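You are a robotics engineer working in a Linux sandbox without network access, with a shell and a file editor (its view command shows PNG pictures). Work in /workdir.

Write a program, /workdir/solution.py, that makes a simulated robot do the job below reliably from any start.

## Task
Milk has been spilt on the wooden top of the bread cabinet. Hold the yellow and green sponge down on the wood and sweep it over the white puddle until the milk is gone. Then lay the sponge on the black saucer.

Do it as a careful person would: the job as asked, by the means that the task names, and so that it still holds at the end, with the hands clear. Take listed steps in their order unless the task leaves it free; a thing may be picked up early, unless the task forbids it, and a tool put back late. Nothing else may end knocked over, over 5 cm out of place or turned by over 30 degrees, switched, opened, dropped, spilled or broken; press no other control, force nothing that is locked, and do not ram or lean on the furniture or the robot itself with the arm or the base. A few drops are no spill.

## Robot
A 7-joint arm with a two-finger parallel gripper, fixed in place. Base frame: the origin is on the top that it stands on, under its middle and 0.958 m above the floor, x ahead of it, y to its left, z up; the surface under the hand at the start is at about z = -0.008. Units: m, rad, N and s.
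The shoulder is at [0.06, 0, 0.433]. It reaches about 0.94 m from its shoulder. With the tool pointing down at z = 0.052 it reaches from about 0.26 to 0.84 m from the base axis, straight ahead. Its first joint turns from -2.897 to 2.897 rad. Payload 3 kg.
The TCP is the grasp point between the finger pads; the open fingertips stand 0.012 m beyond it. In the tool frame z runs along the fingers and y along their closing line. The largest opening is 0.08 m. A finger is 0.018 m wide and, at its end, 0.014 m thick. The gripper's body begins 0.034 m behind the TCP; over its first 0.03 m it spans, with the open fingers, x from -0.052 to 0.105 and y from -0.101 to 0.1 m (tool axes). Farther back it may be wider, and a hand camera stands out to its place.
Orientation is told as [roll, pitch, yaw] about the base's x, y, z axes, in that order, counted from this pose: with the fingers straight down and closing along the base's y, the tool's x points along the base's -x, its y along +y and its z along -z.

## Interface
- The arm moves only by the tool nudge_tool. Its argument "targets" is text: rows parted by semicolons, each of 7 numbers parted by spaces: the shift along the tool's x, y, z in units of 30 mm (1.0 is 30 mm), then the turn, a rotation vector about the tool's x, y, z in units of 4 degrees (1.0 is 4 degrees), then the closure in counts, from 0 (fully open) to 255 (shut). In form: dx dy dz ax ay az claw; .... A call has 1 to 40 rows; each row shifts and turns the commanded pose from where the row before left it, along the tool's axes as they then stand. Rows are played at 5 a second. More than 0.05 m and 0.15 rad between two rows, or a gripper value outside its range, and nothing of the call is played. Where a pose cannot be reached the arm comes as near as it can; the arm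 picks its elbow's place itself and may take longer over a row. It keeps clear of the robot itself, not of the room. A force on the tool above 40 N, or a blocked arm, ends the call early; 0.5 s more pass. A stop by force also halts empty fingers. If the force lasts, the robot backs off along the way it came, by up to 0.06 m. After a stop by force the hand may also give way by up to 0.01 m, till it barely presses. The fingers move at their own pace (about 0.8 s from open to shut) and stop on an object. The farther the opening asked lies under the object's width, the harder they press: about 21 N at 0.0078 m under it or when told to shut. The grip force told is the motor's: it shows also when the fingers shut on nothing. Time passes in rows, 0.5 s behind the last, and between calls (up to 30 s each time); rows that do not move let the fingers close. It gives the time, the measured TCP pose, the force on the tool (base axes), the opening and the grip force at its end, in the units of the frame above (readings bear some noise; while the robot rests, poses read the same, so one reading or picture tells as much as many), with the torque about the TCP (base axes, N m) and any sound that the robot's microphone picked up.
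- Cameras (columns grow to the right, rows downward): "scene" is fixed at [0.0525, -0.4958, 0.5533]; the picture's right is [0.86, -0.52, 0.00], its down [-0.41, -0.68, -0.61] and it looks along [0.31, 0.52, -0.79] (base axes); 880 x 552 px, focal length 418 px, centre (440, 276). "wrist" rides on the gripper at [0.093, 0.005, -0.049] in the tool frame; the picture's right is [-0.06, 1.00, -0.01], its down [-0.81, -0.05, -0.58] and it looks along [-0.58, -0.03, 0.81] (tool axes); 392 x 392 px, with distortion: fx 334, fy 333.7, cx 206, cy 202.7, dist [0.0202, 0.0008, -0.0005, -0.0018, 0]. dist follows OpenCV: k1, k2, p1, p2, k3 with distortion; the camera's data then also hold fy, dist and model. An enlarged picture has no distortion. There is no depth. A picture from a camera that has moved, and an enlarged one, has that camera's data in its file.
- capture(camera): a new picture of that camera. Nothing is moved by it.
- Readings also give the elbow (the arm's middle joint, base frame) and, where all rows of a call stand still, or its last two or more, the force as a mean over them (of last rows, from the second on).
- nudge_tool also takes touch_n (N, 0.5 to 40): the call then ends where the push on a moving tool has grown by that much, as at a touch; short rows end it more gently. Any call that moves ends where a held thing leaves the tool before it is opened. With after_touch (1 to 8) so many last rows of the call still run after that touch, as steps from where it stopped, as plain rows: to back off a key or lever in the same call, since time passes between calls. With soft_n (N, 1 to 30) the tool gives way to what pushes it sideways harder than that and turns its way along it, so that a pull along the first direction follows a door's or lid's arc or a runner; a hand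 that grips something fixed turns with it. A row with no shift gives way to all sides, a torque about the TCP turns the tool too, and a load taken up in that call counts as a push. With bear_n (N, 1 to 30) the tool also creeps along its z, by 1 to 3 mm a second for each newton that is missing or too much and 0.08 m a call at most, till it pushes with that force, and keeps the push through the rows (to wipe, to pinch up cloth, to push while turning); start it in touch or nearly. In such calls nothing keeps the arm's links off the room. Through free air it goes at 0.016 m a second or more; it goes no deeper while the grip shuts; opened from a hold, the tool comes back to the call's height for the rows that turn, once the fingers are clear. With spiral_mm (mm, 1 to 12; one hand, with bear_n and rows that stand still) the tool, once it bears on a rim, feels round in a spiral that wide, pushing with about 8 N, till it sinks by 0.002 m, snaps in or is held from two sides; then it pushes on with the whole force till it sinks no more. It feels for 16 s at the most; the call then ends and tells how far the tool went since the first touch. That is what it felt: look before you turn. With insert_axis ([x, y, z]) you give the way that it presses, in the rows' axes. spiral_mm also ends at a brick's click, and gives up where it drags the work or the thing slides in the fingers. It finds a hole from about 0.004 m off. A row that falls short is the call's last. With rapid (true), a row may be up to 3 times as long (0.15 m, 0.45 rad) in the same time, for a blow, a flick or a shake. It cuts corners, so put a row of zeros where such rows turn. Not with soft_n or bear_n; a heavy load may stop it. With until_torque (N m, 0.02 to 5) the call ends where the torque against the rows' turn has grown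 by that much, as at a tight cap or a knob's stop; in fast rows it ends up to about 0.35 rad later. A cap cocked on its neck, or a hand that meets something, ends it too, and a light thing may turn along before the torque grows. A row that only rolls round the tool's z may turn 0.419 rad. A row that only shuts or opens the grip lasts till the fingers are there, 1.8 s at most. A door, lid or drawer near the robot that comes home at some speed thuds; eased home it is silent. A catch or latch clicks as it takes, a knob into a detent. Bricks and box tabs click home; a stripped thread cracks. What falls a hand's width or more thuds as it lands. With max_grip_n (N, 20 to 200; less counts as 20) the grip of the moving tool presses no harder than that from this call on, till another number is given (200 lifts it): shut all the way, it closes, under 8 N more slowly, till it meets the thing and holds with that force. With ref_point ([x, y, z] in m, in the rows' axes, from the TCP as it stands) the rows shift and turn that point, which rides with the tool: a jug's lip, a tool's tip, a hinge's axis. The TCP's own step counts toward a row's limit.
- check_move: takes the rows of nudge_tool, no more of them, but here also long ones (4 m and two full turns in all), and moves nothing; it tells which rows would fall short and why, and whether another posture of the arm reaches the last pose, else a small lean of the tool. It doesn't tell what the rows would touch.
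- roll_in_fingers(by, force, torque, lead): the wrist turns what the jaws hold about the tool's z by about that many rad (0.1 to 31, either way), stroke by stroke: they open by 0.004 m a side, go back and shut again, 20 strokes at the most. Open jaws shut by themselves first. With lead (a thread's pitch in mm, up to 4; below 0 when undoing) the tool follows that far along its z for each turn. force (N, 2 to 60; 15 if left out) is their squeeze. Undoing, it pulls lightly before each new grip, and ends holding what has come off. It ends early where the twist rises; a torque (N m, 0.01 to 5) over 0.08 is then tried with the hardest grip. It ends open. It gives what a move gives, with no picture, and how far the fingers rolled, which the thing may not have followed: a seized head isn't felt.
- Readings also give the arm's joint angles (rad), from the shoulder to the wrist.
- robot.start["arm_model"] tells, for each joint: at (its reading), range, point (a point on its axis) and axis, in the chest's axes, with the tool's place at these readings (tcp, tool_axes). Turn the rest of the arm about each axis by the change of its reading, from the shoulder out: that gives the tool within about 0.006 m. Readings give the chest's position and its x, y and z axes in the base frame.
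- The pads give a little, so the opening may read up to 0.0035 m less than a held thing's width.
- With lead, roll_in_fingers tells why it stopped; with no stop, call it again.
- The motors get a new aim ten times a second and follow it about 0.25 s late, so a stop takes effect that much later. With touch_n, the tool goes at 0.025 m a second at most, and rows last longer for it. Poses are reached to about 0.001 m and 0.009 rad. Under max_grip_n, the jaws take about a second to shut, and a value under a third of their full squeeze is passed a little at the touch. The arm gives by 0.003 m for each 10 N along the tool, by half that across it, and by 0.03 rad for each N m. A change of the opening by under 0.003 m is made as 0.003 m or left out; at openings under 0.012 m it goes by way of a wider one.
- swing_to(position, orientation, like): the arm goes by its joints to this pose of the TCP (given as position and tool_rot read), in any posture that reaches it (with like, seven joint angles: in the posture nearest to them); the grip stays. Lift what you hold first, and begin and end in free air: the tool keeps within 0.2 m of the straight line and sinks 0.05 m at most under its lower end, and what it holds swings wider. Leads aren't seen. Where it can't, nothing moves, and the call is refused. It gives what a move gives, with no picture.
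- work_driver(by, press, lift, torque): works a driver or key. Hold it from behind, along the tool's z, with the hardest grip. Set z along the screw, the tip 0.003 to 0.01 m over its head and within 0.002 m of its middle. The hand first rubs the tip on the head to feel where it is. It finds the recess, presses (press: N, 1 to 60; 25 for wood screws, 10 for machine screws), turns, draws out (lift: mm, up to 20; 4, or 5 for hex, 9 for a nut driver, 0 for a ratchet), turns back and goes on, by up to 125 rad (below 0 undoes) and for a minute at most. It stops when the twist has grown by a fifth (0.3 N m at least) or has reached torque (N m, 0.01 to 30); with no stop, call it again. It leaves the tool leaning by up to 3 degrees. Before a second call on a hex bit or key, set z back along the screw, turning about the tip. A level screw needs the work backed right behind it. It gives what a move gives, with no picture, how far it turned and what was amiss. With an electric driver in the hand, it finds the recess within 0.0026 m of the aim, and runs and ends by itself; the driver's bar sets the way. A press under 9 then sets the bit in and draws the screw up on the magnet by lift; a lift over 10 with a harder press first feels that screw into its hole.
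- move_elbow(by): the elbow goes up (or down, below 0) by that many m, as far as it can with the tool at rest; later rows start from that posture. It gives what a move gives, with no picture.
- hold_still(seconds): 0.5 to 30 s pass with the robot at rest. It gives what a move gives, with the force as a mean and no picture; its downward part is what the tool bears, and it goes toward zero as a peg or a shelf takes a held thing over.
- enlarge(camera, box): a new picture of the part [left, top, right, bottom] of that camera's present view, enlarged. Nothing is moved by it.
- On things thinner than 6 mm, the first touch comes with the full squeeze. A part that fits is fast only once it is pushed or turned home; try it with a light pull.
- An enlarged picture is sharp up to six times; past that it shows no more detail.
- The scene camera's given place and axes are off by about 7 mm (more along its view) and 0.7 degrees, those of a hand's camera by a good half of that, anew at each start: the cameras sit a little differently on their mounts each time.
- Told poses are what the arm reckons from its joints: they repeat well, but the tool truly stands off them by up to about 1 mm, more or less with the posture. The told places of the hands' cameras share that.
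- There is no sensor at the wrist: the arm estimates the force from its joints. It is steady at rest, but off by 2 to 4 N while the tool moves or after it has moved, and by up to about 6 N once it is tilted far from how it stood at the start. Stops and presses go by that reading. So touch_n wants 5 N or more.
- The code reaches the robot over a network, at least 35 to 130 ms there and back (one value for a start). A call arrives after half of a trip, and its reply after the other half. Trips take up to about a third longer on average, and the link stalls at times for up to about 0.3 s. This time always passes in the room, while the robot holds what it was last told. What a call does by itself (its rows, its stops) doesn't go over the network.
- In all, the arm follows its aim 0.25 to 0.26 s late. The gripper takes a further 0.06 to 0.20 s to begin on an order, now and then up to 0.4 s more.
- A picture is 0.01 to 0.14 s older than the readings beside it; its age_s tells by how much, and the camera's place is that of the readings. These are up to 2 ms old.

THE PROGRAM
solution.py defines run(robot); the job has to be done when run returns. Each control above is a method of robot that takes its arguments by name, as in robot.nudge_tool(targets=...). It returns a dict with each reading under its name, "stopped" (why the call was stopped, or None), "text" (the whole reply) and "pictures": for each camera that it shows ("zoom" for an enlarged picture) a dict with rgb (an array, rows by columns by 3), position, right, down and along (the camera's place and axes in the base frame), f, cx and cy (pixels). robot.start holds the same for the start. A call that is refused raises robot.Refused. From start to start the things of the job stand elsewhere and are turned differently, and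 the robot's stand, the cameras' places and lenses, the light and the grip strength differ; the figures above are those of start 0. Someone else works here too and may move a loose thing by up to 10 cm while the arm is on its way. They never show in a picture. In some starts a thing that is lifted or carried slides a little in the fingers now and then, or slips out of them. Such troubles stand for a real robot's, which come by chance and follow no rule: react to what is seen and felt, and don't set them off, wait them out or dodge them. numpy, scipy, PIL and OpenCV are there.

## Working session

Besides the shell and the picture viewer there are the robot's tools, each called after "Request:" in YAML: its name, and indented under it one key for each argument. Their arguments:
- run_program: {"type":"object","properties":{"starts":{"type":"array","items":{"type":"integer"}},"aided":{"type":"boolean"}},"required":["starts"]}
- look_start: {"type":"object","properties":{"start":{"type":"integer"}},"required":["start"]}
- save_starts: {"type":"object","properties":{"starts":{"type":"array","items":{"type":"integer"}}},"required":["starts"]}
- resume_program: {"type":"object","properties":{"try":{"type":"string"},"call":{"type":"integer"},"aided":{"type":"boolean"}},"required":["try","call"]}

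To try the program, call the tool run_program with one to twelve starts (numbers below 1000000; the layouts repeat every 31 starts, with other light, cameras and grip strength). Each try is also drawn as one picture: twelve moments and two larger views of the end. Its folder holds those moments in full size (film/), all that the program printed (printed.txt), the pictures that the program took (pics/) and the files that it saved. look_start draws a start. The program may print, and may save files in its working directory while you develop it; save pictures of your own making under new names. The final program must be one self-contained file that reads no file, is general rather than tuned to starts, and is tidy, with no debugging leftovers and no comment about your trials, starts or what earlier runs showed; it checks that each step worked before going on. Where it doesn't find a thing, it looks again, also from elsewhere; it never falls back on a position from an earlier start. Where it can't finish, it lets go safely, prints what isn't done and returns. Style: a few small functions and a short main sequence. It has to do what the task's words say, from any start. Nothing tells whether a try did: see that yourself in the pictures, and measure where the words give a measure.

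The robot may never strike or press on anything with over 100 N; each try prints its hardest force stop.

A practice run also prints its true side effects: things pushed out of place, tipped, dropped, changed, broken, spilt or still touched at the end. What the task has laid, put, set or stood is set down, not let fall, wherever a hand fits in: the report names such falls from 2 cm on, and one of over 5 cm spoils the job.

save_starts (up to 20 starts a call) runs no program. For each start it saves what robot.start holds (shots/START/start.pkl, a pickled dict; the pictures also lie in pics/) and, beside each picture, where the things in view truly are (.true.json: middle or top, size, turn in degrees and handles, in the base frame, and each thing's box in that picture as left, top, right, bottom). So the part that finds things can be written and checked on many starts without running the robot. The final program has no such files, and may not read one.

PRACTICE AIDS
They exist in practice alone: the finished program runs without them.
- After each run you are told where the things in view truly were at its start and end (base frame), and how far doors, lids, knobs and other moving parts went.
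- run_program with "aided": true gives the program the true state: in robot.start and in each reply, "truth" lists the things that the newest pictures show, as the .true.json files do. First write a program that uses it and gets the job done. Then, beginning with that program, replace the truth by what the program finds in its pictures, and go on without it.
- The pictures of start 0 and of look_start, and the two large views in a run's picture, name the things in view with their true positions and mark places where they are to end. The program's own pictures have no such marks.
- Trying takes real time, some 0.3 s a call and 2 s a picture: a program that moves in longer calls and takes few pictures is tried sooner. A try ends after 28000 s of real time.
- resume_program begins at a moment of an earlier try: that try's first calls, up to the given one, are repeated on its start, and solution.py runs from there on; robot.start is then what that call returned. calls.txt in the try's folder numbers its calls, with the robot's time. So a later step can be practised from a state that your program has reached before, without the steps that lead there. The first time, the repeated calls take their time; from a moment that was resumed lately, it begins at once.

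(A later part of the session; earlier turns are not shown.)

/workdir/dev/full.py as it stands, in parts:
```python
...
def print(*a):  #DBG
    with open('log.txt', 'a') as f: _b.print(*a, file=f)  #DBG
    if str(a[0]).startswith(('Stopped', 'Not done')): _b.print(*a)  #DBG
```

```bash
cd /workdir && sed -n 420,1100p solution.py
```

```text
    """What is known of the surroundings, and how much room a stance has in them."""

    def __init__(self):
        self.table = 0.0
        self.sponge = self.saucer = self.puddle = None
        self.walls = []
        self.clutter = np.empty((0, 2))

    def note_wall(self, picture, inside):
        foot = find_wall_foot(picture, self.table, inside)
        if len(foot):
            middle = foot.mean(0)
            normal = np.linalg.svd(foot - middle, full_matrices=False)[2][1]
            doubt = 0.002 + 0.03 * length(np.r_[middle, 0] - picture.eye)
            self.walls.append((len(foot), normal * np.sign(normal @ middle), middle, doubt))

    def note_clutter(self, picture):
        cells = np.unique(np.round(find_clutter(picture, self.table), 2), axis=0)
        cells = cells[np.abs(length(cells - SHOULDER[:2]) - 0.65) < 0.27]
        for thing, radius in ((self.sponge, 0.08), (self.saucer, 0.11)):
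            if thing is not None:
                cells = cells[length(cells - thing[:2]) > radius]
        crowded = cKDTree(cells).query_ball_point(cells, 0.05, return_length=True) >= 12
        self.clutter = np.unique(np.vstack([self.clutter, cells[crowded]]), axis=0)

    def wall(self):
        """Normal and safe distance of the wall: its direction by the longest sighting, its place by the surest."""
        normal = max(self.walls, key=lambda wall: wall[0])[1]
        _, _, middle, doubt = min((wall for wall in self.walls if wall[1] @ normal > 0.99), key=lambda wall: wall[3])
        return normal, middle @ normal + WALL_GAP - doubt

    def clearance(self, stances):
        """Spare room to the wall, the top and the robot itself, and spare room to loose clutter."""
        flat = stances.reshape(-1, 5)
        centres, radii, in_range = arm_balls(flat)
        outside = np.abs(centres - PLATE.mean(0)) - np.ptp(PLATE, axis=0) / 2
        column = length(centres[..., :2] - SHOULDER[:2]) - np.interp(centres[..., 2], [0.17, 0.24], [0.09, 0.068])
        over_wood = centres[..., 2] - self.table - 0.005
        over_wood[:, -len(FINGER_BALLS):] = np.inf
        gaps = [length(np.maximum(outside, 0)) + np.minimum(outside.max(-1), 0) - 0.003,
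                np.maximum(column, centres[..., 2] - 0.52), length(centres[..., :2] - POLE) - 0.045, over_wood]
        if self.walls:
            normal, distance = self.wall()
            gaps.append(distance - centres[..., :2] @ normal)
        firm = np.minimum((np.min(gaps, 0) - radii).min(1), in_range)
        loose = np.ones(len(flat))
        low = flat[:, 2] < CLUTTER_HEIGHT + 0.06
        if len(self.clutter) and low.any():
            centres = np.hstack([centres[low, :21:2], poses(flat[low])[0][:, None] + [0, 0, 0.03]])
            aside = cKDTree(self.clutter).query(centres[..., :2], distance_upper_bound=0.12)[0]
            gap = np.maximum(np.minimum(aside, 0.12), centres[..., 2] - self.table - CLUTTER_HEIGHT)
            loose[low] = (gap - np.r_[radii[:21:2], 0.052]).min(1)
        return firm.reshape(stances.shape[:-1]), loose.reshape(stances.shape[:-1])

    def ranked(self, options, costs, count=10):
        """Some unlike options, each a series of stances, that have room; the cheapest and roomiest come first."""
        if not len(options):
            return []
        firm, loose = (room.min(1) for room in self.clearance(options))
        firm = np.minimum(firm, 0.2 * spin_margin(options).min(1))
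        costs = costs + 40 * np.maximum(0.02 - firm, 0) + 40 * np.maximum(0.03 - loose, 0)
        left = (firm > 0) & (np.abs(np.diff(options[..., 3])) < 1).all(1)
        chosen = []
        while left.any() and len(chosen) < count:
            chosen.append(options[left][costs[left].argmin()])
            left &= length((options - chosen[-1]) * STANCE_SCALE).max(1) > 0.003 * len(chosen)
        return chosen

    def route(self, start, goal, berth, random):
        """A short, clear path of stances, bent by two waypoints to keep that berth where it can, or None."""
        low = [-2.8, 0.2, self.table + 0.07, SPIN_RANGE[0], -0.1]
        high = [2.8, max(0.5, start[1], goal[1]), 0.32, SPIN_RANGE[1], 0.5]
        bends = np.linspace(start, goal, 4)[1:3]
        for spread in (0, 1, 1, 0.6, 0.4, 0.25, 0.15):
            noise = random.normal(size=(150 if spread else 1, 2, 5)) * [0.4, 0.07, 0.06, 1.0, 0.15] * spread
            noise[0] = 0
            first, second = np.clip(bends + noise, low, high).transpose(1, 0, 2)
            legs = (start, first), (first, second), (second, goal)
            paths = np.hstack([np.linspace(*leg, 16, axis=1) for leg in legs])
            steps = length(np.diff(paths, axis=1) * STANCE_SCALE)
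            firm, loose = self.clearance(paths)
            cramped = (np.maximum(berth - firm, 0) / 0.007) ** 2 + (np.maximum(0.02 - loose, 0) / 0.015) ** 2
            best = ((steps * (1 + (cramped[:, 1:] + cramped[:, :-1]) / 2)).sum(1) + 0.03 * cramped.max(1)).argmin()
            bends = np.array([first[best], second[best]])
            if not cramped[best].any():
                break
        allowed = np.minimum(firm[best, 0] + 0.1 * np.r_[0, steps[best].cumsum()], 0) - 0.004
        return paths[best] if (firm[best] > allowed).all() else None


# ---------------------------------------------------------------- moving

class Arm:
    """The robot, moved by stances."""

    def __init__(self, robot):
        self.robot, self.now = robot, robot.start
        self.room = Room()
        self.gap = OPEN
        self.overhang = 0.0  # how far the held sponge's middle lies beyond the TCP, away from the camera
        self.random = np.random.default_rng(0)
        tcp, axes = tool_pose(self.now)
        camera = self.now["pictures"]["wrist"]
        self.eye, self.eye_shift = (camera["position"] - tcp) @ axes, np.zeros(3)
        self.eye_axes = np.array([camera["right"], camera["down"], camera["along"]]) @ axes
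        self.picture_top = -camera["cy"] / camera["f"]
        self.inside = np.array([self.now["pictures"]["scene"]["position"][:2], tcp[:2]])

    @property
    def stance(self):
        """The present stance; the wrist's joints tell which way round the hand has spun."""
        tcp, axes = tool_pose(self.now)
        azimuth, radius = stance_at(tcp[:2], 0, 0)[:2]
        turn = Rotation.from_euler("z", -azimuth).as_matrix() @ axes @ DOWN
        rolled = -sum(self.now["joint angles"][4::2])
        spin = rolled + wrap(np.arctan2(*turn[1, :2]) - rolled)
        return np.array([azimuth, radius, tcp[2], spin, np.arctan2(turn[0, 2], turn[2, 2])])

    @property
    def height(self):
        return self.now["position"][2] - self.room.table

    @property
    def claw(self):
        return 255 * (1 - self.gap / OPEN)

    @property
    def holding(self):
        return self.gap == GRIP_GAP and (self.now["grip_force"] > SLACK or self.now["finger_gap"] > GRIP_GAP + 0.004)

    @property
    def horizon(self):
        """Where the held sponge begins in the wrist picture, in focal lengths below its centre."""
        edge = self.eye_axes @ ([SQUEEZED_LENGTH / 2 + 0.003 - self.overhang, 0, GRIP_HEIGHT] - self.eye)
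        return edge[1] / edge[2] if self.holding else np.inf

    def check_grip(self):
        """Close a slack grip again; the sponge is lost if the fingers then hold nothing."""
        if self.gap == GRIP_GAP and self.now["grip_force"] <= SLACK:
            self.set_gap(GRIP_GAP)
            if not self.holding:
                raise Dropped

    def look(self, name):
        """A new picture. The wrist's also tells where a held sponge has slid to in the fingers."""
        camera = self.robot.capture(camera=name)["pictures"][name]
        if name == "wrist":
            camera = {**camera, "position": camera["position"] + tool_pose(self.now)[1] @ self.eye_shift}
        picture = Picture(camera, self.now, name == "wrist")
        if picture.on_hand and self.holding:
            self.overhang = np.clip(find_overhang(picture, self.now) or self.overhang, -0.015, 0.03)
            picture = Picture(camera, self.now, True, self.horizon)
        return picture

    def calibrate_camera(self):
        """Correct the wrist camera's place by a look at the half-shut fingers."""
        before = self.look("wrist")
        self.set_gap(SIGHT_GAP)
        self.eye_shift = find_camera_shift(before, self.look("wrist"), self.now)
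        self.eye += self.eye_shift
        self.set_gap(OPEN)

    def rows(self, path, step):
        """Rows that lead from the present pose through the path's stances, each about a step long."""
        path = np.vstack([self.stance, path])
        change = np.abs(np.diff(path, axis=0))
        shift = length(np.c_[change[:, 0] * np.maximum(path[1:, 1], path[:-1, 1]), change[:, 1:3]])
        turn = np.hypot(np.maximum(np.abs(np.diff(path[:, 0] + path[:, 3])), change[:, 3]), change[:, 4])
        progress = np.r_[0, (np.maximum(shift, turn / 3.2) / step + 1e-9).cumsum()]
        ticks = np.linspace(0, progress[-1], int(progress[-1]) + 2)
        tcp, axes = poses(np.array([np.interp(ticks, progress, column) for column in path.T]).T)
        tcp[0], axes[0] = tool_pose(self.now)
        shifts = np.einsum("ni,nij->nj", np.diff(tcp, axis=0), axes[:-1])
        turns = Rotation.from_matrix(axes[:-1].transpose(0, 2, 1) @ axes[1:]).as_rotvec()
        rows = []
        for shift, turn in zip(shifts, turns):
            parts = int(max(length(shift), length(turn) / 3.2) / (1.3 * max(step, STRIDE))) + 1
            row = *shift / parts / 0.03, *np.degrees(turn) / parts / 4, self.claw
            rows += [" ".join(f"{value:.4f}" for value in row)] * parts
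        return rows

    def follow(self, path, step=STRIDE, **feel):
        """Move through the stances; True if nothing stopped the arm or held it short."""
        rows = self.rows(path, step)
        for first in range(0, len(rows), 40):
            self.now = self.robot.nudge_tool(targets="; ".join(rows[first:first + 40]), **feel)
            if self.now["stopped"] or "out of reach" in self.now["text"]:
                return False
        return True

    def can_follow(self, path):
        """Whether the robot's own check finds the whole path in reach."""
        step = STRIDE
        while len(rows := self.rows(path, step)) > 40:
            step *= 1.2
        try:
            text = self.robot.check_move(targets="; ".join(rows))["text"]
        except self.robot.Refused:
            return False
        return "fall short" not in text

    def straighten(self):
        """Bring a wrist that has wandered back into the upright plane, for which the paths are planned."""
        joints = upright_joints(self.stance)
        if np.abs(joints - self.now["joint angles"])[[4, 6]].max() > 0.25 and spin_margin(self.stance) > 0:
            with contextlib.suppress(self.robot.Refused):
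                self.now = self.robot.swing_to(position=self.now["position"], orientation=self.now["tool_rot"],
                                               like=joints.tolist())

    def travel(self, path):
        """Follow a path through free air, in legs of limited spin; True on arrival."""
        step, feel = 0.025 if self.holding else STRIDE, {} if self.room.walls else {"touch_n": 12}
        spun = np.r_[0, np.abs(np.diff(path[:, 3])).cumsum()]
        cuts = np.linspace(0, spun[-1], int(spun[-1] / 1.2) + 2)[1:-1]
        for leg in np.split(path, np.searchsorted(spun, cuts)):
            self.straighten()
            if not self.follow(leg, step, **feel):
                return False
        return True

    def approach(self, options, costs):
        """Travel to the first stance of the best option that can be done whole; gives that option or None."""
        self.check_grip()
        for failures, option in enumerate(self.room.ranked(options, costs)):
            path = self.room.route(self.stance, option[0], 0.015 + 0.015 * (failures % 3), self.random)
            arrived = path is not None and self.can_follow(np.vstack([path, option])) and self.travel(path)
            self.check_grip()
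            if arrived:
                return option
        return None

    def reach(self, stance, step, **feel):
        """Move straight to a stance, going on if the sponge merely slid in the fingers; True on arrival."""
        arrived = self.follow(stance, step, **feel)
        if "left the tool" in (self.now["stopped"] or "") and (self.holding or self.now["grip_force"] > 1):
            arrived = self.follow(stance, step, **feel)
        return arrived

    def to_height(self, height, step=0.015, **feel):
        stance = self.stance
        stance[2] = self.room.table + height
        return self.reach(stance, step, **feel)

    def set_gap(self, gap):
        self.gap = gap
        self.now = self.robot.nudge_tool(targets="; ".join([f"0 0 0 0 0 0 {self.claw:.4f}"] * 3))
        self.now = self.robot.hold_still(seconds=0.5)

    def view(self, place, distance, shunned=(), spin=None):
        """A wrist picture of a place from about that distance and spin, and away from the shunned viewpoints."""
        count, spin = 2000, self.stance[3] if spin is None else spin
        yaw, lean = self.random.uniform(-np.pi, np.pi, count), self.random.uniform(-0.3, 0.5, count).clip(0)
        miss = self.random.normal(size=(count, 3)) * [0.07, 0.05, 0.2]
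        row = (self.picture_top + self.horizon) / 2 + 0.4 * miss[:, 1] if self.holding else miss[:, 1]
        sight = np.c_[miss[:, 0], row, np.ones(count)] @ self.eye_axes
        seen_at = self.eye + sight * distance * np.exp(miss[:, 2:])
        tcp = target = np.r_[place, self.room.table + 0.01]
        for _ in range(4):
            axes = poses(stance_at(tcp[..., :2], tcp[..., 2], yaw, lean))[1]
            tcp = target - np.einsum("nij,nj->ni", axes, seen_at)
        stances = stance_at(tcp[:, :2], tcp[:, 2], yaw, lean)
        costs = length(miss * [3, 4, 3]) + lean + 0.4 * np.abs(stances[:, 3] - spin)
        costs += 10 * np.maximum(stances[:, 1] - 0.48, 0)
        for eye in shunned:
            costs += 3 * np.maximum(1 - length(tcp + axes @ self.eye - eye) / (0.7 * distance), 0)
        high = tcp[:, 2] > self.room.table + 0.065
        self.approach(stances[high, None], costs[high])
        picture = self.look("wrist")
        self.room.note_wall(picture, self.inside)
        return picture


# ---------------------------------------------------------------- the job

WIPING, LAYING = "wiping up the milk", "laying the sponge on the saucer"
FINDERS = {"sponge": find_sponge, "saucer": find_saucer, "puddle": find_puddle}


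def middle(thing):
    return thing.mean(0) if thing.ndim == 2 else thing[:2]


def glance(arm):
    """Note the wall and the things' rough places from the pictures of the start."""
    room = arm.room
    for name in ("scene", "wrist"):
        picture = Picture(arm.now["pictures"][name], arm.now, name == "wrist")
        room.note_wall(picture, arm.inside)
        for thing, find in FINDERS.items():
            if getattr(room, thing) is None:
                setattr(room, thing, find(picture, room.table, rough=True))


def hints(arm, name):
    """Places where a thing may lie: its last one, then what both cameras show as the hand looks round."""
    room, find = arm.room, FINDERS[name]
    last = getattr(room, name)
    azimuths = np.radians([0, -30, -60, -90, 30, 60, 90, 120, -120])
    spots = [SHOULDER[:2] + radius * heading(azimuth) for radius in (0.36, 0.55) for azimuth in azimuths]
    if room.walls:
        normal, distance = room.wall()
        spots = [spot for spot in spots if spot @ normal < distance]
    if last is not None:
        yield last
        spots.insert(0, middle(last))
    for spot in spots:
        yield find(arm.look("scene"), room.table, rough=True)
        yield find(arm.view(spot, 0.3 if arm.holding else 0.38), room.table, rough=True)


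def locate(arm, name, distance):
    """Find a thing, and give the wrist picture from that distance that confirms it where it was expected."""
    room, find, failed = arm.room, FINDERS[name], []
    for place in (middle(hint) for hint in hints(arm, name) if hint is not None):
        tries = 2
        while len(eyes := [eye for spot, eye in failed if length(spot - place) < 0.04]) < tries and len(failed) < 24:
            picture = arm.view(place, distance, eyes)
            found = find(picture, room.table)
            if found is not None and length(middle(found) - place) < 0.05:
                setattr(room, name, found)
                return picture
            failed.append((place, picture.eye))
            found = find(picture, room.table, rough=True)
            if found is not None and length(middle(found) - place) < 0.15:
                place, tries = middle(found), 6
    raise Unfinished(f"the {name} was not found")


def measure_wall(arm):
    """Look at the wall's foot behind the things from close by, as the hand may have to work near it."""
    room, eyes = arm.room, []
    place = (2 * room.saucer + middle(room.puddle)) / 3
    while room.walls and len(eyes) < 2 and min(doubt for *_, doubt in room.walls) > 0.015:
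        normal, distance = room.wall()
        foot = place + (distance - 0.04 - place @ normal) * normal
        eyes.append(arm.view(foot, 0.28, eyes, stance_at(foot, 0, np.arctan2(*normal[::-1]))[3]).eye)


def on_saucer(room, sponge):
    return length(sponge[:2] - room.saucer) < SAUCER_RADIUS + 0.02


def grasps(room, sponge):
    """Ways down to a sponge, with the fingers across its width, and their costs.

    The fingers go a little to the camera's side of the middle, so that the sponge hides less of its view.
    """
    flip, twist, slide, lean = grid([0, np.pi], [0, -0.08, 0.08], [0, 0.006, 0.012], [0, 0.06, 0.12]).T
    yaw = sponge[2] + flip + twist
    place = sponge[:2] - slide[:, None] * heading(yaw)
    options = np.stack([stance_at(place, room.table + height, yaw, lean) for height in (HOVER, 0.035, FINGERTIP)], 1)
    costs = 4 * np.abs(twist) + 40 * np.abs(slide - 0.006) + 5 * lean
    across = 0.048 * heading(yaw + np.pi / 2)
    to_saucer = np.minimum(length(place + across - room.saucer), length(place - across - room.saucer))
    free = (to_saucer > SAUCER_RADIUS + 0.01) | on_saucer(room, sponge)
    return options[free], costs[free]


def slides(room):
    """Tracks (x, y, direction) that take the sponge past the saucer to where it can be grasped, with their costs."""
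    inward = np.arctan2(*(middle(room.puddle) - room.sponge[:2])[::-1])
    shifts = [[0, 0], *grid([0.03, 0.05], [-1.1, -0.55, 0, 0.55, 1.1]), *grid([0.08, 0.11, 0.15], [-0.35, 0, 0.35])]
    for (far, bearing), turn in itertools.product(shifts, np.linspace(-1.2, 1.2, 9)):
        track = room.sponge[:3] + np.linspace(0, [*far * heading(inward + bearing), turn], 5)
        to_saucer = length(track[:, :2] - room.saucer)
        taking, _ = grasps(room, track[-1])
        if (far or abs(turn) > 0.5) and len(taking) and to_saucer.min() >= min(to_saucer[0], SAUCER_RADIUS + 0.06):
            spare = room.clearance(taking)[0].min(1).max()
            yield track, 5 * far + 0.6 * abs(turn) + 150 * max(0.025 - spare, 0)


def pinches(room, track):
    """Ways to hold an edge of the sponge along a track, one finger beside it and one in its top, and their costs."""
    side, flip, twist, lean = grid(np.arange(4) * np.pi / 2, [-1, 1], [0, -0.25, 0.25], np.arange(0, 0.75, 0.1)).T
    outward = track[:, 2:] + side
    reach = np.where(np.cos(2 * side) > 0, SPONGE_LENGTH, SPONGE_WIDTH) / 2 - 0.007
    places = track[:, None, :2] + reach[:, None] * heading(outward)
    stances = stance_at(places, room.table + PULL_HEIGHT, outward + twist + flip * np.pi / 2, lean).swapaxes(0, 1)
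    options = np.hstack([stances[:, :1] + grid([0], [0], [0.025, -0.022], [0], [0]), stances])
    dip = np.sin(lean) * np.cos(outward[0] + twist - stances[:, 0, 0])  # of the outer finger below the inner one
    usable = (dip > -0.1) & (dip < 0.33)
    return options[usable], (lean + 2 * np.abs(twist) + 3 * np.abs(dip - 0.12))[usable]


def pull_sponge(arm):
    """Pinch the sponge by an edge and draw it low over the wood to where the hand has room to take it."""
    room = arm.room
    ways = [(options, costs + cost) for track, cost in slides(room) for options, costs in [pinches(room, track)]]
    path = arm.approach(*map(np.concatenate, zip(*ways))) if ways else None
    if path is None:
        raise Unfinished("the hand has no room at the sponge")
    arm.set_gap(EDGE_GAP)
    arm.to_height(0.008, 0.003, touch_n=12)
    arm.set_gap(PINCH_GAP)
    path[:, 2] = arm.now["position"][2] + 0.02
    for stance in path[2::2]:
        if not arm.reach(stance, 0.01):
            break
    arm.to_height(arm.height - 0.008)
    arm.set_gap(EDGE_GAP)
    free_hand(arm)
    (start, end), (before, after) = poses(path[[2, -1]])
    room.sponge[:2] = (end + after @ before.T @ np.r_[room.sponge[:2] - start[:2], 0])[:2]


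def tip_sponge(arm):
    """Push a sponge that stands on its side over with one finger, toward the open wood."""
    room = arm.room
    place, way = room.sponge[:2], heading(room.sponge[2] + np.pi / 2)
    way *= np.copysign(1, way @ (middle(room.puddle) - place))
    flip, lean = grid([0, np.pi], [0, 0.15, 0.3, 0.45]).T
    options = np.stack([stance_at(place + far * way, room.table + height, room.sponge[2] + flip, lean)
                        for far, height in ((0, 0.09), (0, HOVER), (0.06, HOVER))], 1)
    path = arm.approach(options, 4 * lean + 0.2 * np.abs(options[:, 0, 3] - arm.stance[3]))
    if path is None:
        raise Unfinished("the hand has no room at the sponge")
    arm.follow(path[1:], 0.005, touch_n=10)
    room.sponge[:2] += 0.045 * way


def hover_over_sponge(arm):
    """Line the open hand up over the sponge, correcting by the wrist picture; False if it isn't under it."""
    room = arm.room
    for _ in range(3):
        if room.sponge[3] < SPONGE_WIDTH:
            tip_sponge(arm)
            return False
        options, costs = grasps(room, room.sponge)
        if arm.approach(options, costs + 0.2 * np.abs(options[:, 0, 3] - arm.stance[3])) is None:
            pull_sponge(arm)
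            return False
        picture, base = arm.look("wrist"), room.table + SAUCER_FLOOR * on_saucer(room, room.sponge)
        found = find_sponge(picture, base)
        if found is None:
            face = room.sponge[:2] + grid([-0.025, 0, 0.025], [-0.02, 0, 0.02]) @ frame(room.sponge[2])
            return picture.shows(picture.lime > 0.2, face, base + SPONGE_HEIGHT - 0.004)
        change, room.sponge = found - room.sponge, found
        along, across = np.abs(frame(found[2]) @ change[:2])
        if along < 0.01 and across < 0.004 and abs(wrap(change[2], np.pi)) < 0.07 and not change[3]:
            return True
    return False


def free_hand(arm):
    """Lift the empty hand off the things and open it."""
    if arm.height < HOVER - 0.005:
        arm.to_height(HOVER + 0.015)
    if arm.gap < OPEN:
        arm.set_gap(OPEN)


def pick_up_sponge(arm):
    """Straddle the sponge, feel for the wood with the fingertips and grip just above it."""
    room = arm.room
    for _ in range(8):
        free_hand(arm)
        locate(arm, "sponge", 0.19)
        if not hover_over_sponge(arm):
            continue
        if arm.to_height(0.034, 0.004, touch_n=9):
            arm.to_height(-0.015, 0.0008, touch_n=9)
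        tcp, axes = tool_pose(arm.now)
        if not on_saucer(room, room.sponge):
            if abs(tcp[2] - FINGERTIP) > TABLE_DOUBT:
                continue
            room.table = tcp[2] - FINGERTIP
        arm.overhang = (tcp[:2] - room.sponge[:2]) @ axes[:2, 0]
        arm.to_height(max(GRIP_HEIGHT, arm.height + 0.005))
        arm.set_gap(GRIP_GAP)
        arm.to_height(HOVER)
        arm.check_grip()
        arm.look("wrist")
        return
    raise Unfinished("the sponge could not be picked up")


def sweeps(arm, milk, yaw, lean, shift):
    """Lanes, side by side, along which the sponge's long edge passes over all the milk and back."""
    local = milk @ frame(yaw).T
    centre, half = (local.max(0) + local.min(0)) / 2, np.ptp(local, axis=0) / 2
    aside, stroke = max(half[0] - 0.025, 0.01), max(half[1] + 0.003, 0.04)
    corners = grid([0, -aside, aside], [-stroke, 0, stroke, 0, -stroke]) + [shift - arm.overhang, 0]
    return stance_at((centre + corners) @ frame(yaw), arm.room.table + GRIP_HEIGHT, yaw, lean)


def wipe(arm, milk):
    """Hold the sponge down on the wood and sweep it over the milk."""
    ways = grid(np.radians(np.arange(0, 360, 10)), [0, 0.05, 0.1, 0.15], [0, -0.015, 0.015])
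    options = np.array([sweeps(arm, milk, *way) for way in ways])
    spin = options[:, 0, 3]
    costs = 0.2 * np.abs(spin) + 0.15 * np.abs(spin - arm.stance[3]) + np.abs(ways) @ [0, 10, 80]
    track = poses(options.reshape(-1, 5))[0].reshape(len(ways), -1, 3)[..., :2]
    costs += 40 * np.maximum(SAUCER_RADIUS + 0.06 - length(track - arm.room.saucer).min(1), 0)
    path = arm.approach(np.hstack([options[:, :1] + [0, 0, HOVER - GRIP_HEIGHT, 0, 0], options]), costs)
    if path is None:
        raise Unfinished("the hand has no room at the milk")
    arm.to_height(GRIP_HEIGHT + 0.012)
    arm.check_grip()
    if arm.to_height(0.004, 0.002, touch_n=5):
        raise Unfinished("no wood was felt under the sponge")
    for lane in np.split(path[1:], 3) * 2:
        lane[:, 2] = arm.now["position"][2]
        if not (arm.holding and arm.follow(lane, 0.012, bear_n=WIPE_FORCE)):
            break
    arm.to_height(HOVER)
    arm.check_grip()


def milk_left(arm):
    """The puddle's places that look clean from none of a few viewpoints; glare shifts between them."""
    doubtful, eyes = arm.room.puddle, []
    while len(doubtful) and len(eyes) < 4:
        picture = arm.view(middle(doubtful), 0.23, eyes)
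        doubtful = doubtful[~looks_clean(picture, arm.room.table, doubtful)]
        eyes.append(picture.eye)
    return doubtful


def carry_over(arm, centre):
    """Bring the held sponge over a place, as level and as near to it as there is room for; True on arrival."""
    offsets = np.vstack([[0, 0], grid([0.008, 0.016], np.radians(np.arange(0, 360, 45)))])
    yaw, lean, index = grid(np.radians(np.arange(0, 360, 15)), np.linspace(0, 0.7, 11), range(len(offsets))).T
    off, bearing = offsets[index.astype(int)].T
    place = centre + off[:, None] * heading(bearing) - arm.overhang * heading(yaw)
    stances = np.stack([stance_at(place, arm.room.table + height, yaw, lean)
                        for height in (0.13, HOVER + 0.005, 0.028 + 0.025 * lean)], 1)
    spin = stances[:, 0, 3]
    costs = lean * (4 + 5 * np.abs(np.sin(spin))) + 50 * off + 0.2 * np.abs(spin - arm.stance[3])
    return any(arm.approach(options, costs) is not None for options in (stances, stances[:, 1:]))


def let_go(arm):
    """Lower the sponge until it rests, open the hand and lift it away."""
    arm.to_height(HOVER + 0.005, 0.005, touch_n=9)
    arm.check_grip()
    arm.to_height(FINGERTIP + 0.004, 0.002, touch_n=5)
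    arm.check_grip()
    arm.set_gap(LOOSE_GAP)
    arm.to_height(arm.height + 0.008)
    arm.set_gap(OPEN)
    arm.to_height(HOVER + 0.015)


def hover_over_saucer(arm):
    """Bring the held sponge over the saucer, until a second look finds the saucer still in that place."""
    room, before = arm.room, None
    for _ in range(4):
        locate(arm, "saucer", 0.27)
        if not carry_over(arm, room.saucer):
            raise Unfinished("the hand has no room at the saucer")
        below = find_saucer(arm.look("wrist"), room.table, rough=True)
        if any(seen is not None and length(seen - room.saucer) < 0.015 for seen in (below, before)):
            return
        before = room.saucer


def lay_on_saucer(arm):
    """Lay the held sponge on the saucer; True if it is then seen lying there."""
    room = arm.room
    hover_over_saucer(arm)
    let_go(arm)
    picture = locate(arm, "saucer", 0.22)
    room.sponge = find_sponge(picture, room.table + SAUCER_FLOOR, rough=True)
    return room.sponge is not None and length(room.sponge[:2] - room.saucer) < 0.028


def withdraw(arm):
    """Set down what is still held, and lift the hand well clear of the things."""
    room = arm.room
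    with contextlib.suppress(Dropped):
        if arm.holding:
            if not carry_over(arm, room.saucer):
                carry_over(arm, middle(room.puddle))
            let_go(arm)
    free_hand(arm)
    shifts = grid([0, -0.2, 0.2], [0, -0.05, 0.05, 0.1], [0, -0.04], [0], [0])
    options = arm.stance + [0, 0, 0.2 - arm.height, 0, 0] + shifts
    arm.approach(options[:, None], length(shifts * STANCE_SCALE))


def do_job(arm, to_do):
    """Work through the steps, striking each off once it is seen to be done."""
    room = arm.room
    glance(arm)
    arm.calibrate_camera()
    room.note_clutter(locate(arm, "puddle", 0.36))
    locate(arm, "saucer", 0.28)
    measure_wall(arm)
    milk, wipes = room.puddle, 0
    for _ in range(16):
        try:
            arm.check_grip()
            if not arm.holding:
                pick_up_sponge(arm)
            if len(milk) and wipes < 5:
                wipe(arm, milk)
                milk, wipes = milk_left(arm), wipes + 1
                if not len(milk):
                    to_do.remove(WIPING)
            elif lay_on_saucer(arm):
                to_do.remove(LAYING)
                return
        except Dropped:
            room.sponge[:2] = arm.now["position"][:2]
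            free_hand(arm)


def run(robot):
    arm, to_do = Arm(robot), [WIPING, LAYING]
    try:
        do_job(arm, to_do)
    except (Unfinished, robot.Refused) as trouble:
        print(f"Stopped: {trouble}.")
    with contextlib.suppress(robot.Refused):
        withdraw(arm)
    print(f"Not done: {' and '.join(to_do)}." if to_do else "Done: the milk is gone, the sponge is on the saucer.")
```

```bash
cd /workdir && awk 'length>120' solution.py; grep -n "DBG\|print\|open(" solution.py; python3 - <<'E'
import ast,re
src=open('solution.py').read()
t=ast.parse(src)
names=set()
for n in ast.walk(t):
    if isinstance(n,(ast.FunctionDef,ast.ClassDef)): names.add(n.name)
for n in t.body:
    if isinstance(n,ast.Assign):
        for x in ast.walk(n.targets[0]):
            if isinstance(x,ast.Name): names.add(x.id)
for n in sorted(names):
    if len(re.findall(r'\b'+n+r'\b',src))<2: print('unused',n)
E
python3 -m pyflakes solution.py 2>/dev/null; cat runs/050_start969060/calls.txt | cut -c1-110; ls runs | sed 's/.*start//' | sort -n | uniq | tr '\n' ' '; echo; ls shots | tr '\n' ' '
```

```text
210:def footprints(picture, masks, bottom, top, rough):
240:        for *place, long, short in footprints(picture, masks, table + bottom, table + top, rough and masks is greens):
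1032:        print(f"Stopped: {trouble}.")
1035:    print(f"Not done: {' and '.join(to_do)}." if to_do else "Done: the milk is gone, the sponge is on the saucer.")
unused run
1 0.8 s capture
2 2.5 s nudge_tool
3 3.6 s hold_still
4 3.7 s capture
5 5.8 s nudge_tool
6 6.9 s hold_still
7 7.0 s check_move
8 9.2 s nudge_tool
9 9.4 s capture
10 9.6 s check_move
11 12.7 s nudge_tool
12 12.9 s capture
13 13.4 s check_move
14 16.0 s nudge_tool
15 16.1 s capture
16 16.4 s check_move
17 17.6 s swing_to
18 19.6 s nudge_tool
19 20.8 s swing_to
20 23.0 s nudge_tool
21 23.1 s capture
22 23.4 s check_move
23 24.6 s swing_to
24 25.4 s nudge_tool
25 25.5 s capture
26 27.6 s nudge_tool
27 36.3 s nudge_tool
28 37.2 s nudge_tool
29 39.0 s nudge_tool
30 40.1 s hold_still
31 41.3 s nudge_tool
32 41.4 s capture
33 41.8 s check_move
34 44.8 s nudge_tool
35 47.8 s nudge_tool
36 49.7 s swing_to
37 52.7 s nudge_tool
38 53.7 s nudge_tool
39 56.5 s nudge_tool
40 60.5 s nudge_tool
41 64.7 s nudge_tool
42 69.1 s nudge_tool
43 73.4 s nudge_tool
44 77.6 s nudge_tool
45 82.0 s nudge_tool
46 83.2 s nudge_tool
47 83.4 s check_move
48 84.6 s swing_to
49 86.6 s nudge_tool
50 86.7 s capture
51 87.0 s check_move
52 91.4 s nudge_tool
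53 91.5 s capture
54 92.5 s check_move
55 95.5 s nudge_tool
56 98.8 s nudge_tool
57 102.2 s nudge_tool
58 102.3 s capture
59 106.1 s nudge_tool
60 109.9 s nudge_tool
61 111.5 s nudge_tool
62 112.6 s hold_still
63 113.4 s nudge_tool
64 114.8 s nudge_tool
65 115.9 s hold_still
66 117.0 s nudge_tool
67 117.1 s check_move
68 118.9 s swing_to
69 120.2 s nudge_tool
70 120.3 s capture
71 120.9 s check_move
72 122.1 s nudge_tool
0 1 2 3 4 5 6 7 8 9 10 11 12 13 14 15 16 17 18 19 20 21 22 23 24 25 26 27 28 29 30 31 32 33 34 35 36 37 38 39 40 41 42 43 44 45 46 47 48 49 50 62 63 64 65 66 67 68 69 70 71 72 73 74 75 76 77 78 79 80 81 93 94 95 96 101 103 104 105 109 110 111 32551 55777 74061 95234 98730 98731 117316 118090 120395 121895 122758 138372 147156 156359 162419 190652 192225 195983 209882 214789 216129 221797 226829 229886 237330 251302 252882 256066 262591 267156 275678 280838 289184 293432 311300 334459 337296 349712 367311 372442 380754 404173 419065 424066 435236 456751 462055 462626 476070 476117 477933 486371 489433 515252 518970 523098 541508 569577 571717 576961 594436 599781 606787 616693 626775 635861 640432 642925 662322 664325 665444 671662 675879 700011 700019 700024 700036 704469 719328 754692 756608 771929 775546 791310 792439 796656 808622 810860 819705 822150 837367 856718 857921 868204 871678 873503 882522 904736 918229 919535 928555 940012 941921 960468 961346 969060 970271 
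0 1 10 100 101 102 103 104 105 106 107 107756 108 109 11 110 111 112 12 122758 128857 13 138372 14 149625 15 156359 16 17 18 186706 19 2 20 21 22 221213 227680 229886 23 24 247568 25 26 27 28 29 297278 3 30 31 316477 32 33 332067 34 35 36 37 374567 38 39 4 40 404173 406046 41 41196 42 427890 428873 43 434315 44 443607 45 46 462055 47 48 486371 49 5 50 50422 518562 52168 53452 547455 552356 562838 568556 572222 577473 583046 583327 589318 593867 595101 595296 597905 6 62 62025 626775 63 63121 64 640432 643705 65 652085 65940 66 664325 67 68 69 695881 7 70 71 72 73 74 74061 75 76 76689 77 78 79 8 80 81 832126 837367 843019 875146 9 90424 927204 93 94 941921 95 95234 96 960468 965547 965777 965955 97 98 98730 99 
```

```bash
cd /workdir && cat dev/after.py dev/ba.py dev/inject.py dev/sum.py dev/build.sh; ls runs/053_start13 runs/053_start14; cat runs/053_start14/log.txt | tail -60
```

```text
"""before/after top-down crops of the puddle's place from the wrist pictures of final-build runs"""
import sys,glob,json,cv2,numpy as np,pickle
exec(open('dev/final_a.py').read())
def load(f):
    c=json.load(open(f));c['rgb']=cv2.imread(f[:-4]+'png')[:,:,::-1].copy()
    r={'position':[5,5,5],'tool_rot':[0,0,0],'joint angles':[0]*7,'elbow':[0,0,0.7],'finger_gap':0.08}
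    return c,Picture(c,r,True)
def crop(c,p,m,label):
    t=np.linspace(-0.075,0.075,240);pl=np.dstack(np.meshgrid(t,-t))+m
    im=cv2.remap(c['rgb'][:,:,::-1].copy(),p.project(pl,0.0).astype(np.float32),None,cv2.INTER_LINEAR)
    cv2.putText(im,label,(3,16),0,0.5,(0,0,255),1);return im
tiles=[]
for d in sys.argv[1:]:
    F=sorted(glob.glob(d+'/pics/*wrist.json'))[3:];P=[load(f) for f in F];k=d.split('start')[1]
    i,pud=next((i,q) for i,(c,p) in enumerate(P) for q in [find_puddle(p,0.0)] if q is not None)
    m=pud.mean(0)
    held=[j for j,(c,p) in enumerate(P) if (p.lime[220:380,190:270]>0.15).mean()>0.9]
    def cover(j):
        px=P[j][1].project(pud,0.0);return ((px[:,0]>0)&(px[:,0]<392)&(px[:,1]>0)&(px[:,1]<170)).mean()
    js=[j for j in held[1:] if cover(j)>0.6] or held[1:2]
    print(k,[(F[j][-14:-11],round(float(np.median(P[j][1].greenness[280:380,190:270])),2)) for j in held],js)
    tiles.append(np.hstack([crop(*P[i],m,k+' before'),crop(*P[js[0]],m,'after'),crop(*P[js[-1]],m,'after (%d)'%len(js))]))
while len(tiles)%2: tiles.append(tiles[0]*0)
cv2.imwrite('dev/t.png',np.vstack([np.hstack(tiles[i:i+2]) for i in range(0,len(tiles),2)]))
import sys,glob,cv2,numpy as np
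out=sys.argv[1];rows=[]
for d in sys.argv[2:]:
    F=sorted(glob.glob(d+'/film/*.png'))
    ims=[cv2.imread(f) for f in (F[0],F[-3],F[-1])]
    for im,f in zip(ims,(F[0],F[-3],F[-1])): cv2.putText(im,d.split('start')[1]+' '+f.split('_')[-1][:-4],(5,22),0,0.7,(0,0,255),2)
    rows.append(np.hstack(ims))
cv2.imwrite(out,np.vstack(rows))
import sys,pickle,os
os.system('sh dev/build.sh')
modes={}
for a in sys.argv[1:]:
    s,m=a.split(':');modes[tuple(pickle.load(open(f'shots/{s}/start.pkl','rb'))['position'])]=m
open('solution.py','a').write('''
MODES=%r
_run,_wipe,_left,_carry,_let=run,wipe,milk_left,carry_over,let_go
ST={}
def run(robot):
    ST['m']=MODES[min(MODES,key=lambda k:length(np.array(k)-robot.start['position']))];print('mode',ST['m']);_run(robot)
def lose(arm,m):
    if ST['m']!=m: return
    ST['m']=None;print('slid')
    arm.robot.nudge_tool(targets='0 0 0 0 0 0 0;0 0 0 0 0 0 0')
def due(m): return ST['m']==m
def shut(arm): arm.set_gap(GRIP_GAP)
def wipe(arm,milk):
    if due('A'):
        s=arm.stance;g=stance_at(middle(milk),0.1,s[0]+s[3]);g[3]=s[3];arm.follow(g,0.02);lose(arm,'A');shut(arm)
    _wipe(arm,milk)
def milk_left(arm):
    for m,sg in(('E',1),('F',-1)):
        if due(m):
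            arm.approach(stance_at(middle(arm.room.puddle),0.125,arm.stance[0])[None,None],np.zeros(1));back=arm.stance
            arm.robot.nudge_tool(targets=';'.join(['0 0 0 %%d 0 0 146.6'%%sg]*22));lose(arm,m)
            arm.robot.nudge_tool(targets='0 0 -3 0 0 0 0;0 0 0 0 0 0 0',rapid=True)
            arm.robot.nudge_tool(targets=';'.join(['0 0 0 %%d 0 0 0'%%-sg]*22));shut(arm);arm.follow(back)
    r=_left(arm)
    if due('B'): lose(arm,'B');shut(arm)
    return r
def carry_over(arm,c):
    if due('C'): lose(arm,'C');shut(arm)
    for m,a,d in(('G',0,0.06),('H',np.pi/2,0.055)):
        if due(m):
            _carry(arm,c);s=arm.stance;arm.follow(stance_at(c+d*heading(s[0]+s[3]+a),0.1,s[0]+s[3]),0.02);lose(arm,m);shut(arm)
    return _carry(arm,c)
def let_go(arm):
    if due('D'): lose(arm,'D');shut(arm)
    _let(arm)
'''%modes)
import sys,glob,re
run=sys.argv[1] if len(sys.argv)>1 else sorted(glob.glob('runs/*'))[-1].split('/')[1][:3]
for d in sorted(glob.glob(f'runs/{run}_*'),key=lambda s:int(s.split('start')[1])):
    try: L=open(d+'/log.txt').read().split('\n')
    except OSError: continue
    out=[]
    for l in L:
        w=l.split()
        if not w: continue
        n=re.findall(r'-?\d+\.?\d*',l)
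        if w[0]=='locate': out.append(w[1][:2]+('!' if 'None' in l else '')+('(%.2f)'%float(n[-6]) if w[1]=='saucer' else ''))
        elif w[0]=='hover': out.append('h'+('!' if 'None' in l else ''))
        elif w[0]=='touch': out.append('T%.0f'%(1000*float(n[0])))
        elif w[0]=='overhang': out.append('o%.0f'%(1000*float(w[1])))
        elif w[0]=='wipe': out.append('W(l%s f%s c%s)'%(n[4],n[5],n[6]))
        elif w[0]=='doubtful': out.append('d'+n[0])
        elif w[0] in('drag','dropped','regrip','topple','moved','slid'): out.append(w[0].upper())
        elif w[0]=='measured': out.append('wall(%.3f>%.3f,%.3f)'%tuple(map(float,w[1:])))
        elif w[0]=='check': out.append('chk')
        elif w[0]=='no': out.append('NOAP')
        elif w[0]=='route' and 'False' in l: out.append('nr')
        elif 'out of reach' in l: out.append('OOR')
        elif 'left the tool' in l: out.append('LEFT')
        elif 'passed its' in l or 'block' in l: out.append('FORCE')
    print(d.split('start')[1],' '.join(out))
cd /workdir; (cat dev/p0_head.py; echo "DBG = {}  #DBG"; cat dev/p1_vision.py dev/p2_plan.py dev/p3_task.py; cat <<'F'
import builtins as _b  #DBG
def print(*a):  #DBG
    with open('log.txt', 'a') as f: _b.print(*a, file=f)  #DBG
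    if str(a[0]).startswith(('Stopped', 'Not done')): _b.print(*a)  #DBG
F
) > dev/full.py
if [ "$1" = final ]; then grep -v '#DBG' dev/full.py > solution.py; else cp dev/full.py solution.py; fi
python3 -m py_compile solution.py
runs/053_start13:
calls.txt
film
film.png
log.txt
looks.txt
pics
printed.txt
solution.py

runs/053_start14:
calls.txt
film
film.png
log.txt
looks.txt
pics
printed.txt
solution.py
  t359 11 {} [ 0.946  0.466  0.07   3.443 -0.001] F [0.0, 1.1, 1.5] g 0.08 0.1 q [ 0.8  0.6  0.1  2.4 -0.4  0.1 -3.1]  []
   wall [-0.008  1.   ] 0.4913104675710644 13
locate sponge [0.352 0.393] -> None 
   route [ 0.946  0.466  0.07   3.443 -0.001] [0.897 0.499 0.119 1.075 0.   ] firm 0.009 0.009 0.024 loose 0.068 True
   straighten t360 [ 0.946  0.601  0.     2.413  0.     0.127 -3.443] [0.894, 0.602, 0.028, 2.412, -0.131, 0.129, -3.339] None
  t363 12 {} [ 0.868  0.467  0.09   2.283 -0.066] F [-1.4, 0.4, 0.0] g 0.08 0.1 q [ 1.   0.5 -0.1  2.5  0.3  0.1 -2.5]  []
   straighten t364 [ 0.868  0.544  0.     2.468  0.     0.064 -2.283] [0.913, 0.543, -0.024, 2.466, 0.098, 0.068, -2.361] None
  t368 12 {} [0.897 0.499 0.119 1.07  0.001] F [-1.5, 0.1, -0.3] g 0.08 0.1 q [ 1.2  0.5 -0.3  2.3  0.4  0.3 -1.4]  []
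   wall [-0.008  1.   ] 0.4913104675710644 14
locate sponge [0.384 0.43 ] -> None 
   route [0.897 0.499 0.119 1.07  0.001] [ 0.907  0.472  0.171 -0.089  0.   ] firm 0.024 0.023 0.023 loose 0.068 True
   straighten t369 [ 0.897  0.499  0.     2.357  0.     0.286 -1.07 ] [0.902, 0.499, -0.003, 2.356, 0.012, 0.288, -1.077] None
  t372 11 {} [ 0.907  0.472  0.172 -0.094 -0.002] F [-0.7, 0.6, 0.0] g 0.08 0.1 q [ 1.2  0.3 -0.2  2.5  0.2  0.4 -0.1]  []
   wall [-0.008  1.   ] 0.4913104675710644 15
locate sponge [0.384 0.43 ] -> None 
   route [ 0.907  0.472  0.172 -0.094 -0.002] [ 1.53   0.302  0.272 -0.011  0.129] firm 0.024 0.022 0.028 loose 1.000 True
  t375 9 {} [1.528 0.3   0.273 0.001 0.126] F [-1.1, -0.1, 0.0] g 0.08 0.0 q [ 1.6 -0.4 -0.1  2.9 -0.   0.7  0. ]  []
   wall [-0.008  1.   ] 0.4913104675710644 16
   route [1.528 0.3   0.273 0.001 0.126] [1.909 0.358 0.283 0.422 0.375] firm 0.025 0.020 0.020 loose 1.000 True
  t378 8 {} [1.91  0.359 0.284 0.423 0.382] F [0.4, 0.9, 0.3] g 0.08 0.0 q [ 1.8 -0.1  0.1  2.6  0.   1.1 -0.4]  []
   wall [-0.008  1.   ] 0.4913104675710644 17
   route [1.91  0.359 0.284 0.423 0.382] [-2.247  0.286  0.277  0.347  0.142] firm 0.018 0.016 0.016 loose 1.000 True
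  t388 43 {} [-1.933  0.308  0.267  0.357  0.125] F [-0.2, 0.1, -0.3] g 0.08 0.1 q [-1.1 -0.6 -1.   2.9 -0.6  0.8  0.1]  []
  t389 43 {} [-2.255  0.287  0.275  0.353  0.142] F [0.3, 0.1, 0.6] g 0.08 0.1 q [-1.5 -0.6 -0.9  2.9 -0.6  0.9  0.1]  []
   wall [-0.008  1.   ] 0.4913104675710644 17
   route [-2.255  0.287  0.275  0.353  0.142] [-0.121  0.453  0.256  0.454  0.   ] firm 0.016 0.016 0.125 loose 1.000 True
   straighten t392 [-2.255 -0.457  0.     2.964  0.     0.776 -0.353] [-2.246, -0.457, -0.012, 2.964, -0.005, 0.775, -0.347] None
  t398 24 {} [-0.115  0.452  0.256  0.454  0.001] F [0.0, -0.2, 0.4] g 0.08 0.0 q [-1.   0.   0.9  2.6 -0.1  0.6 -0.4]  []
   wall [-0.008  1.   ] 0.4913104675710644 17
   route [-0.115  0.452  0.256  0.454  0.001] [-0.68   0.468  0.259  0.708  0.   ] firm 0.124 0.124 0.136 loose 1.000 True
  t400 8 {} [-0.682  0.468  0.259  0.705  0.003] F [-0.1, 1.0, 1.3] g 0.08 0.0 q [-1.3  0.1  0.7  2.5 -0.1  0.6 -0.7]  []
   wall [-0.008  1.   ] 0.4913104675710644 17
   route [-0.682  0.468  0.259  0.705  0.003] [-1.209  0.467  0.267  0.674  0.   ] firm 0.137 0.131 0.131 loose 1.000 True
  t403 8 {} [-1.209  0.467  0.268  0.678 -0.   ] F [-0.7, 0.2, 0.5] g 0.08 0.0 q [-1.5  0.   0.3  2.5 -0.   0.6 -0.7]  []
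   wall [-0.008  1.   ] 0.4913104675710644 17
   route [-1.209  0.467  0.268  0.678 -0.   ] [-1.733  0.476  0.266  0.716  0.   ] firm 0.131 0.131 0.140 loose 1.000 True
  t406 8 {} [-1.732  0.476  0.267  0.718 -0.004] F [1.2, 0.2, -0.6] g 0.08 0.1 q [-1.7  0.1  0.   2.5  0.   0.6 -0.7]  []
   wall [-0.008  1.   ] 0.4913104675710644 17
   route [-1.732  0.476  0.267  0.718 -0.004] [0.394 0.472 0.271 0.649 0.   ] firm 0.138 0.134 0.134 loose 1.000 True
  t413 29 {} [0.389 0.474 0.267 0.651 0.002] F [0.4, 0.3, 1.0] g 0.08 0.1 q [-0.7  0.1  1.   2.5 -0.2  0.6 -0.5]  []
   wall [-0.008  1.   ] 0.4913104675710644 18
   route [0.389 0.474 0.267 0.651 0.002] [0.879 0.464 0.268 0.82  0.   ] firm 0.137 0.075 0.075 loose 1.000 True
  t416 7 {} [0.881 0.464 0.268 0.821 0.001] F [0.5, -0.1, -0.1] g 0.08 0.1 q [-0.4  0.1  1.3  2.5 -0.2  0.6 -0.7]  []
   wall [-0.008  1.   ] 0.4913104675710644 19
   route [0.881 0.464 0.268 0.821 0.001] [1.998 0.426 0.263 0.222 0.   ] firm 0.075 0.008 0.008 loose 1.000 True
  t420 15 {} [1.997 0.427 0.263 0.221 0.   ] F [0.0, 0.6, 0.7] g 0.08 0.1 q [-0.3  0.1  2.3  2.6 -0.1  0.6 -0.1]  []
   wall [-0.008  1.   ] 0.4913104675710644 20
   route [1.997 0.427 0.263 0.221 0.   ] [-2.177  0.443  0.284  0.216  0.   ] firm 0.007 0.007 0.102 loose 1.000 True
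   check 34 ow 27, 28, 29, 30, 31, 32, 33, 34 (row 27: joint 1, 2 at its end (1 is at the shoulder); short by 0.018 m and 0.035 rad; another posture of the arm reaches the last pose)
   route [1.997 0.427 0.263 0.221 0.   ] [-2.203  0.445  0.277  0.231  0.02 ] firm 0.007 0.007 0.110 loose 1.000 True
   check 36 8, 29, 30, 31, 32, 33, 34, 35, 36 (row 28: joint 1, 2 at its end (1 is at the shoulder); short by 0.024 m and 0.052 rad; another posture of the arm reaches the last pose)
   route [1.997 0.427 0.263 0.221 0.   ] [-2.199  0.437  0.251  0.339  0.   ] firm 0.007 0.007 0.114 loose 0.068 True
  t426 16 {} [ 1.476  0.303  0.2   -0.917  0.308] F [-2.0, 0.2, -0.5] g 0.08 0.0 q [-0.7  0.1  2.1  2.8 -0.1  0.7  1. ]  []
  t435 46 {} [-1.756  0.468  0.193  0.262  0.009] F [-0.4, -0.2, -0.4] g 0.08 0.1 q [-2.1  0.2  0.3  2.5 -0.2  0.4 -0.1]  []
  t437 46 {} [-2.191  0.436  0.249  0.333  0.002] F [-0.3, -0.7, 0.7] g 0.08 0.0 q [-2.3  0.   0.1  2.6 -0.   0.5 -0.3]  []
   wall [-0.008  1.   ] 0.4913104675710644 20
Stopped: the sponge was not found.
   route [-2.191  0.436  0.249  0.333  0.002] [-2.191  0.436  0.193  0.333  0.002] firm 0.114 0.114 0.115 loose 1.000 True
  t438 2 {} [-2.189  0.436  0.193  0.332  0.003] F [0.1, 0.3, 1.6] g 0.08 0.0 q [-2.3  0.2  0.1  2.6 -0.1  0.4 -0.3]  []
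Not done: laying the sponge on the saucer.
```

```bash
cd /workdir && ls runs/053_start14/film runs/053_start14/pics | head -150 | tr '\n' ' '; python3 dev/sum.py 053
```

```text
runs/053_start14/film: 00_0s.png 01_41s.png 02_71s.png 03_114s.png 04_142s.png 05_200s.png 06_251s.png 07_323s.png 08_354s.png 09_401s.png 10_413s.png 11_438s.png  runs/053_start14/pics: 000_scene.json 000_scene.png 000_wrist.json 000_wrist.png 001_wrist.json 001_wrist.png 004_wrist.json 004_wrist.png 010_wrist.json 010_wrist.png 015_wrist.json 015_wrist.png 020_wrist.json 020_wrist.png 023_wrist.json 023_wrist.png 028_wrist.json 028_wrist.png 037_wrist.json 037_wrist.png 076_wrist.json 076_wrist.png 082_wrist.json 082_wrist.png 087_wrist.json 087_wrist.png 090_wrist.json 090_wrist.png 094_wrist.json 094_wrist.png 099_wrist.json 099_wrist.png 103_wrist.json 103_wrist.png 107_wrist.json 107_wrist.png 110_wrist.json 110_wrist.png 116_wrist.json 116_wrist.png 122_wrist.json 122_wrist.png 126_wrist.json 126_wrist.png 129_wrist.json 129_wrist.png 132_wrist.json 132_wrist.png 136_wrist.json 136_wrist.png 140_wrist.json 140_wrist.png 144_wrist.json 144_wrist.png 149_wrist.json 149_wrist.png 153_wrist.json 153_wrist.png 156_wrist.json 156_wrist.png 160_wrist.json 160_wrist.png 164_wrist.json 164_wrist.png 167_wrist.json 167_wrist.png 172_wrist.json 172_wrist.png 176_wrist.json 176_wrist.png 180_wrist.json 180_wrist.png 186_wrist.json 186_wrist.png 192_wrist.json 192_wrist.png 197_wrist.json 197_wrist.png 201_wrist.json 201_wrist.png 209_wrist.json 209_wrist.png 229_wrist.json 229_wrist.png 232_wrist.json 232_wrist.png 235_wrist.json 235_wrist.png 247_wrist.json 247_wrist.png 248_scene.json 248_scene.png 251_wrist.json 251_wrist.png 256_wrist.json 256_wrist.png 260_wrist.json 260_wrist.png 264_wrist.json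 264_wrist.png 272_wrist.json 272_wrist.png 277_wrist.json 277_wrist.png 282_wrist.json 282_wrist.png 285_wrist.json 285_wrist.png 288_wrist.json 288_wrist.png 289_scene.json 289_scene.png 292_wrist.json 292_wrist.png 293_scene.json 293_scene.png 296_wrist.json 296_wrist.png 297_scene.json 297_scene.png 300_wrist.json 300_wrist.png 301_scene.json 301_scene.png 305_wrist.json 305_wrist.png 306_scene.json 306_scene.png 310_wrist.json 310_wrist.png 313_wrist.json 313_wrist.png 318_wrist.json 318_wrist.png 325_wrist.json 3 pu sa(0.79) wall(0.293>0.314,0.012) sp h T11 o5 SLID REGRIP DROPPED sp h T9 o7 W(l0. f0.052 c0.068) LEFT d0 sa(0.84) sa(0.78)
6 pu sa(0.86) sp h T10 o3 W(l0. f0.052 c0.068) d0 SLID REGRIP DROPPED sp h T10 o6 sa(0.91) sa(0.83)
9 pu sa(0.90) sp h T12 o4 W(l0. f0.052 c0.068) LEFT LEFT d16 d10 d0 sa(0.73) SLID REGRIP DROPPED sp h T30 o18 sa(0.75) sa(0.86)
10 pu sa(0.88) sp h T12 o-0 W(l0. f0.052 c0.068) d0 sa(0.54) SLID REGRIP DROPPED sp h! T28 o12 sa(0.76) sa(0.84)
13 pu sa(0.85) wall(0.464>0.472,0.011) sp h T6 o12 W(l0. f0.052 c0.068) SLID REGRIP DROPPED sp! sp! sp! sp! sp! sp! sp! sp! sp! sp! sp! sp! sp! sp! sp! chk chk chk chk
14 pu! pu sa(0.90) sp h T5 o9 W(l0. f0.052 c0.068) SLID REGRIP DROPPED sp! sp! sp! sp! sp! sp! sp! sp! sp! sp! sp! sp! sp sp! sp! sp! sp! sp! sp! sp h! sp! sp! sp! sp! sp! sp! sp sp h T12 o6 W(l0. f0.052 c0.068) d0 sa(0.91) sa(0.88) sp! sp! sp! sp! sp! sp! sp! sp! sp! sp! sp! sp! sp! sp! chk chk
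18 pu sa(0.90) sp h T6 o3 W(l0. f0.052 c1.) d2 d2 d0 sa(0.78) SLID REGRIP DROPPED sp! sp TOPPLE sp! sp TOPPLE sp h T12 o14 sa(0.92) sa(0.91)
22 pu sa(0.91) wall(0.460>0.461,0.011) sp h T5 o13 W(l0. f0.052 c1.) d0 sa(0.93) SLID REGRIP DROPPED sp h! T21 o6 sa(0.93) sa(0.90)
```

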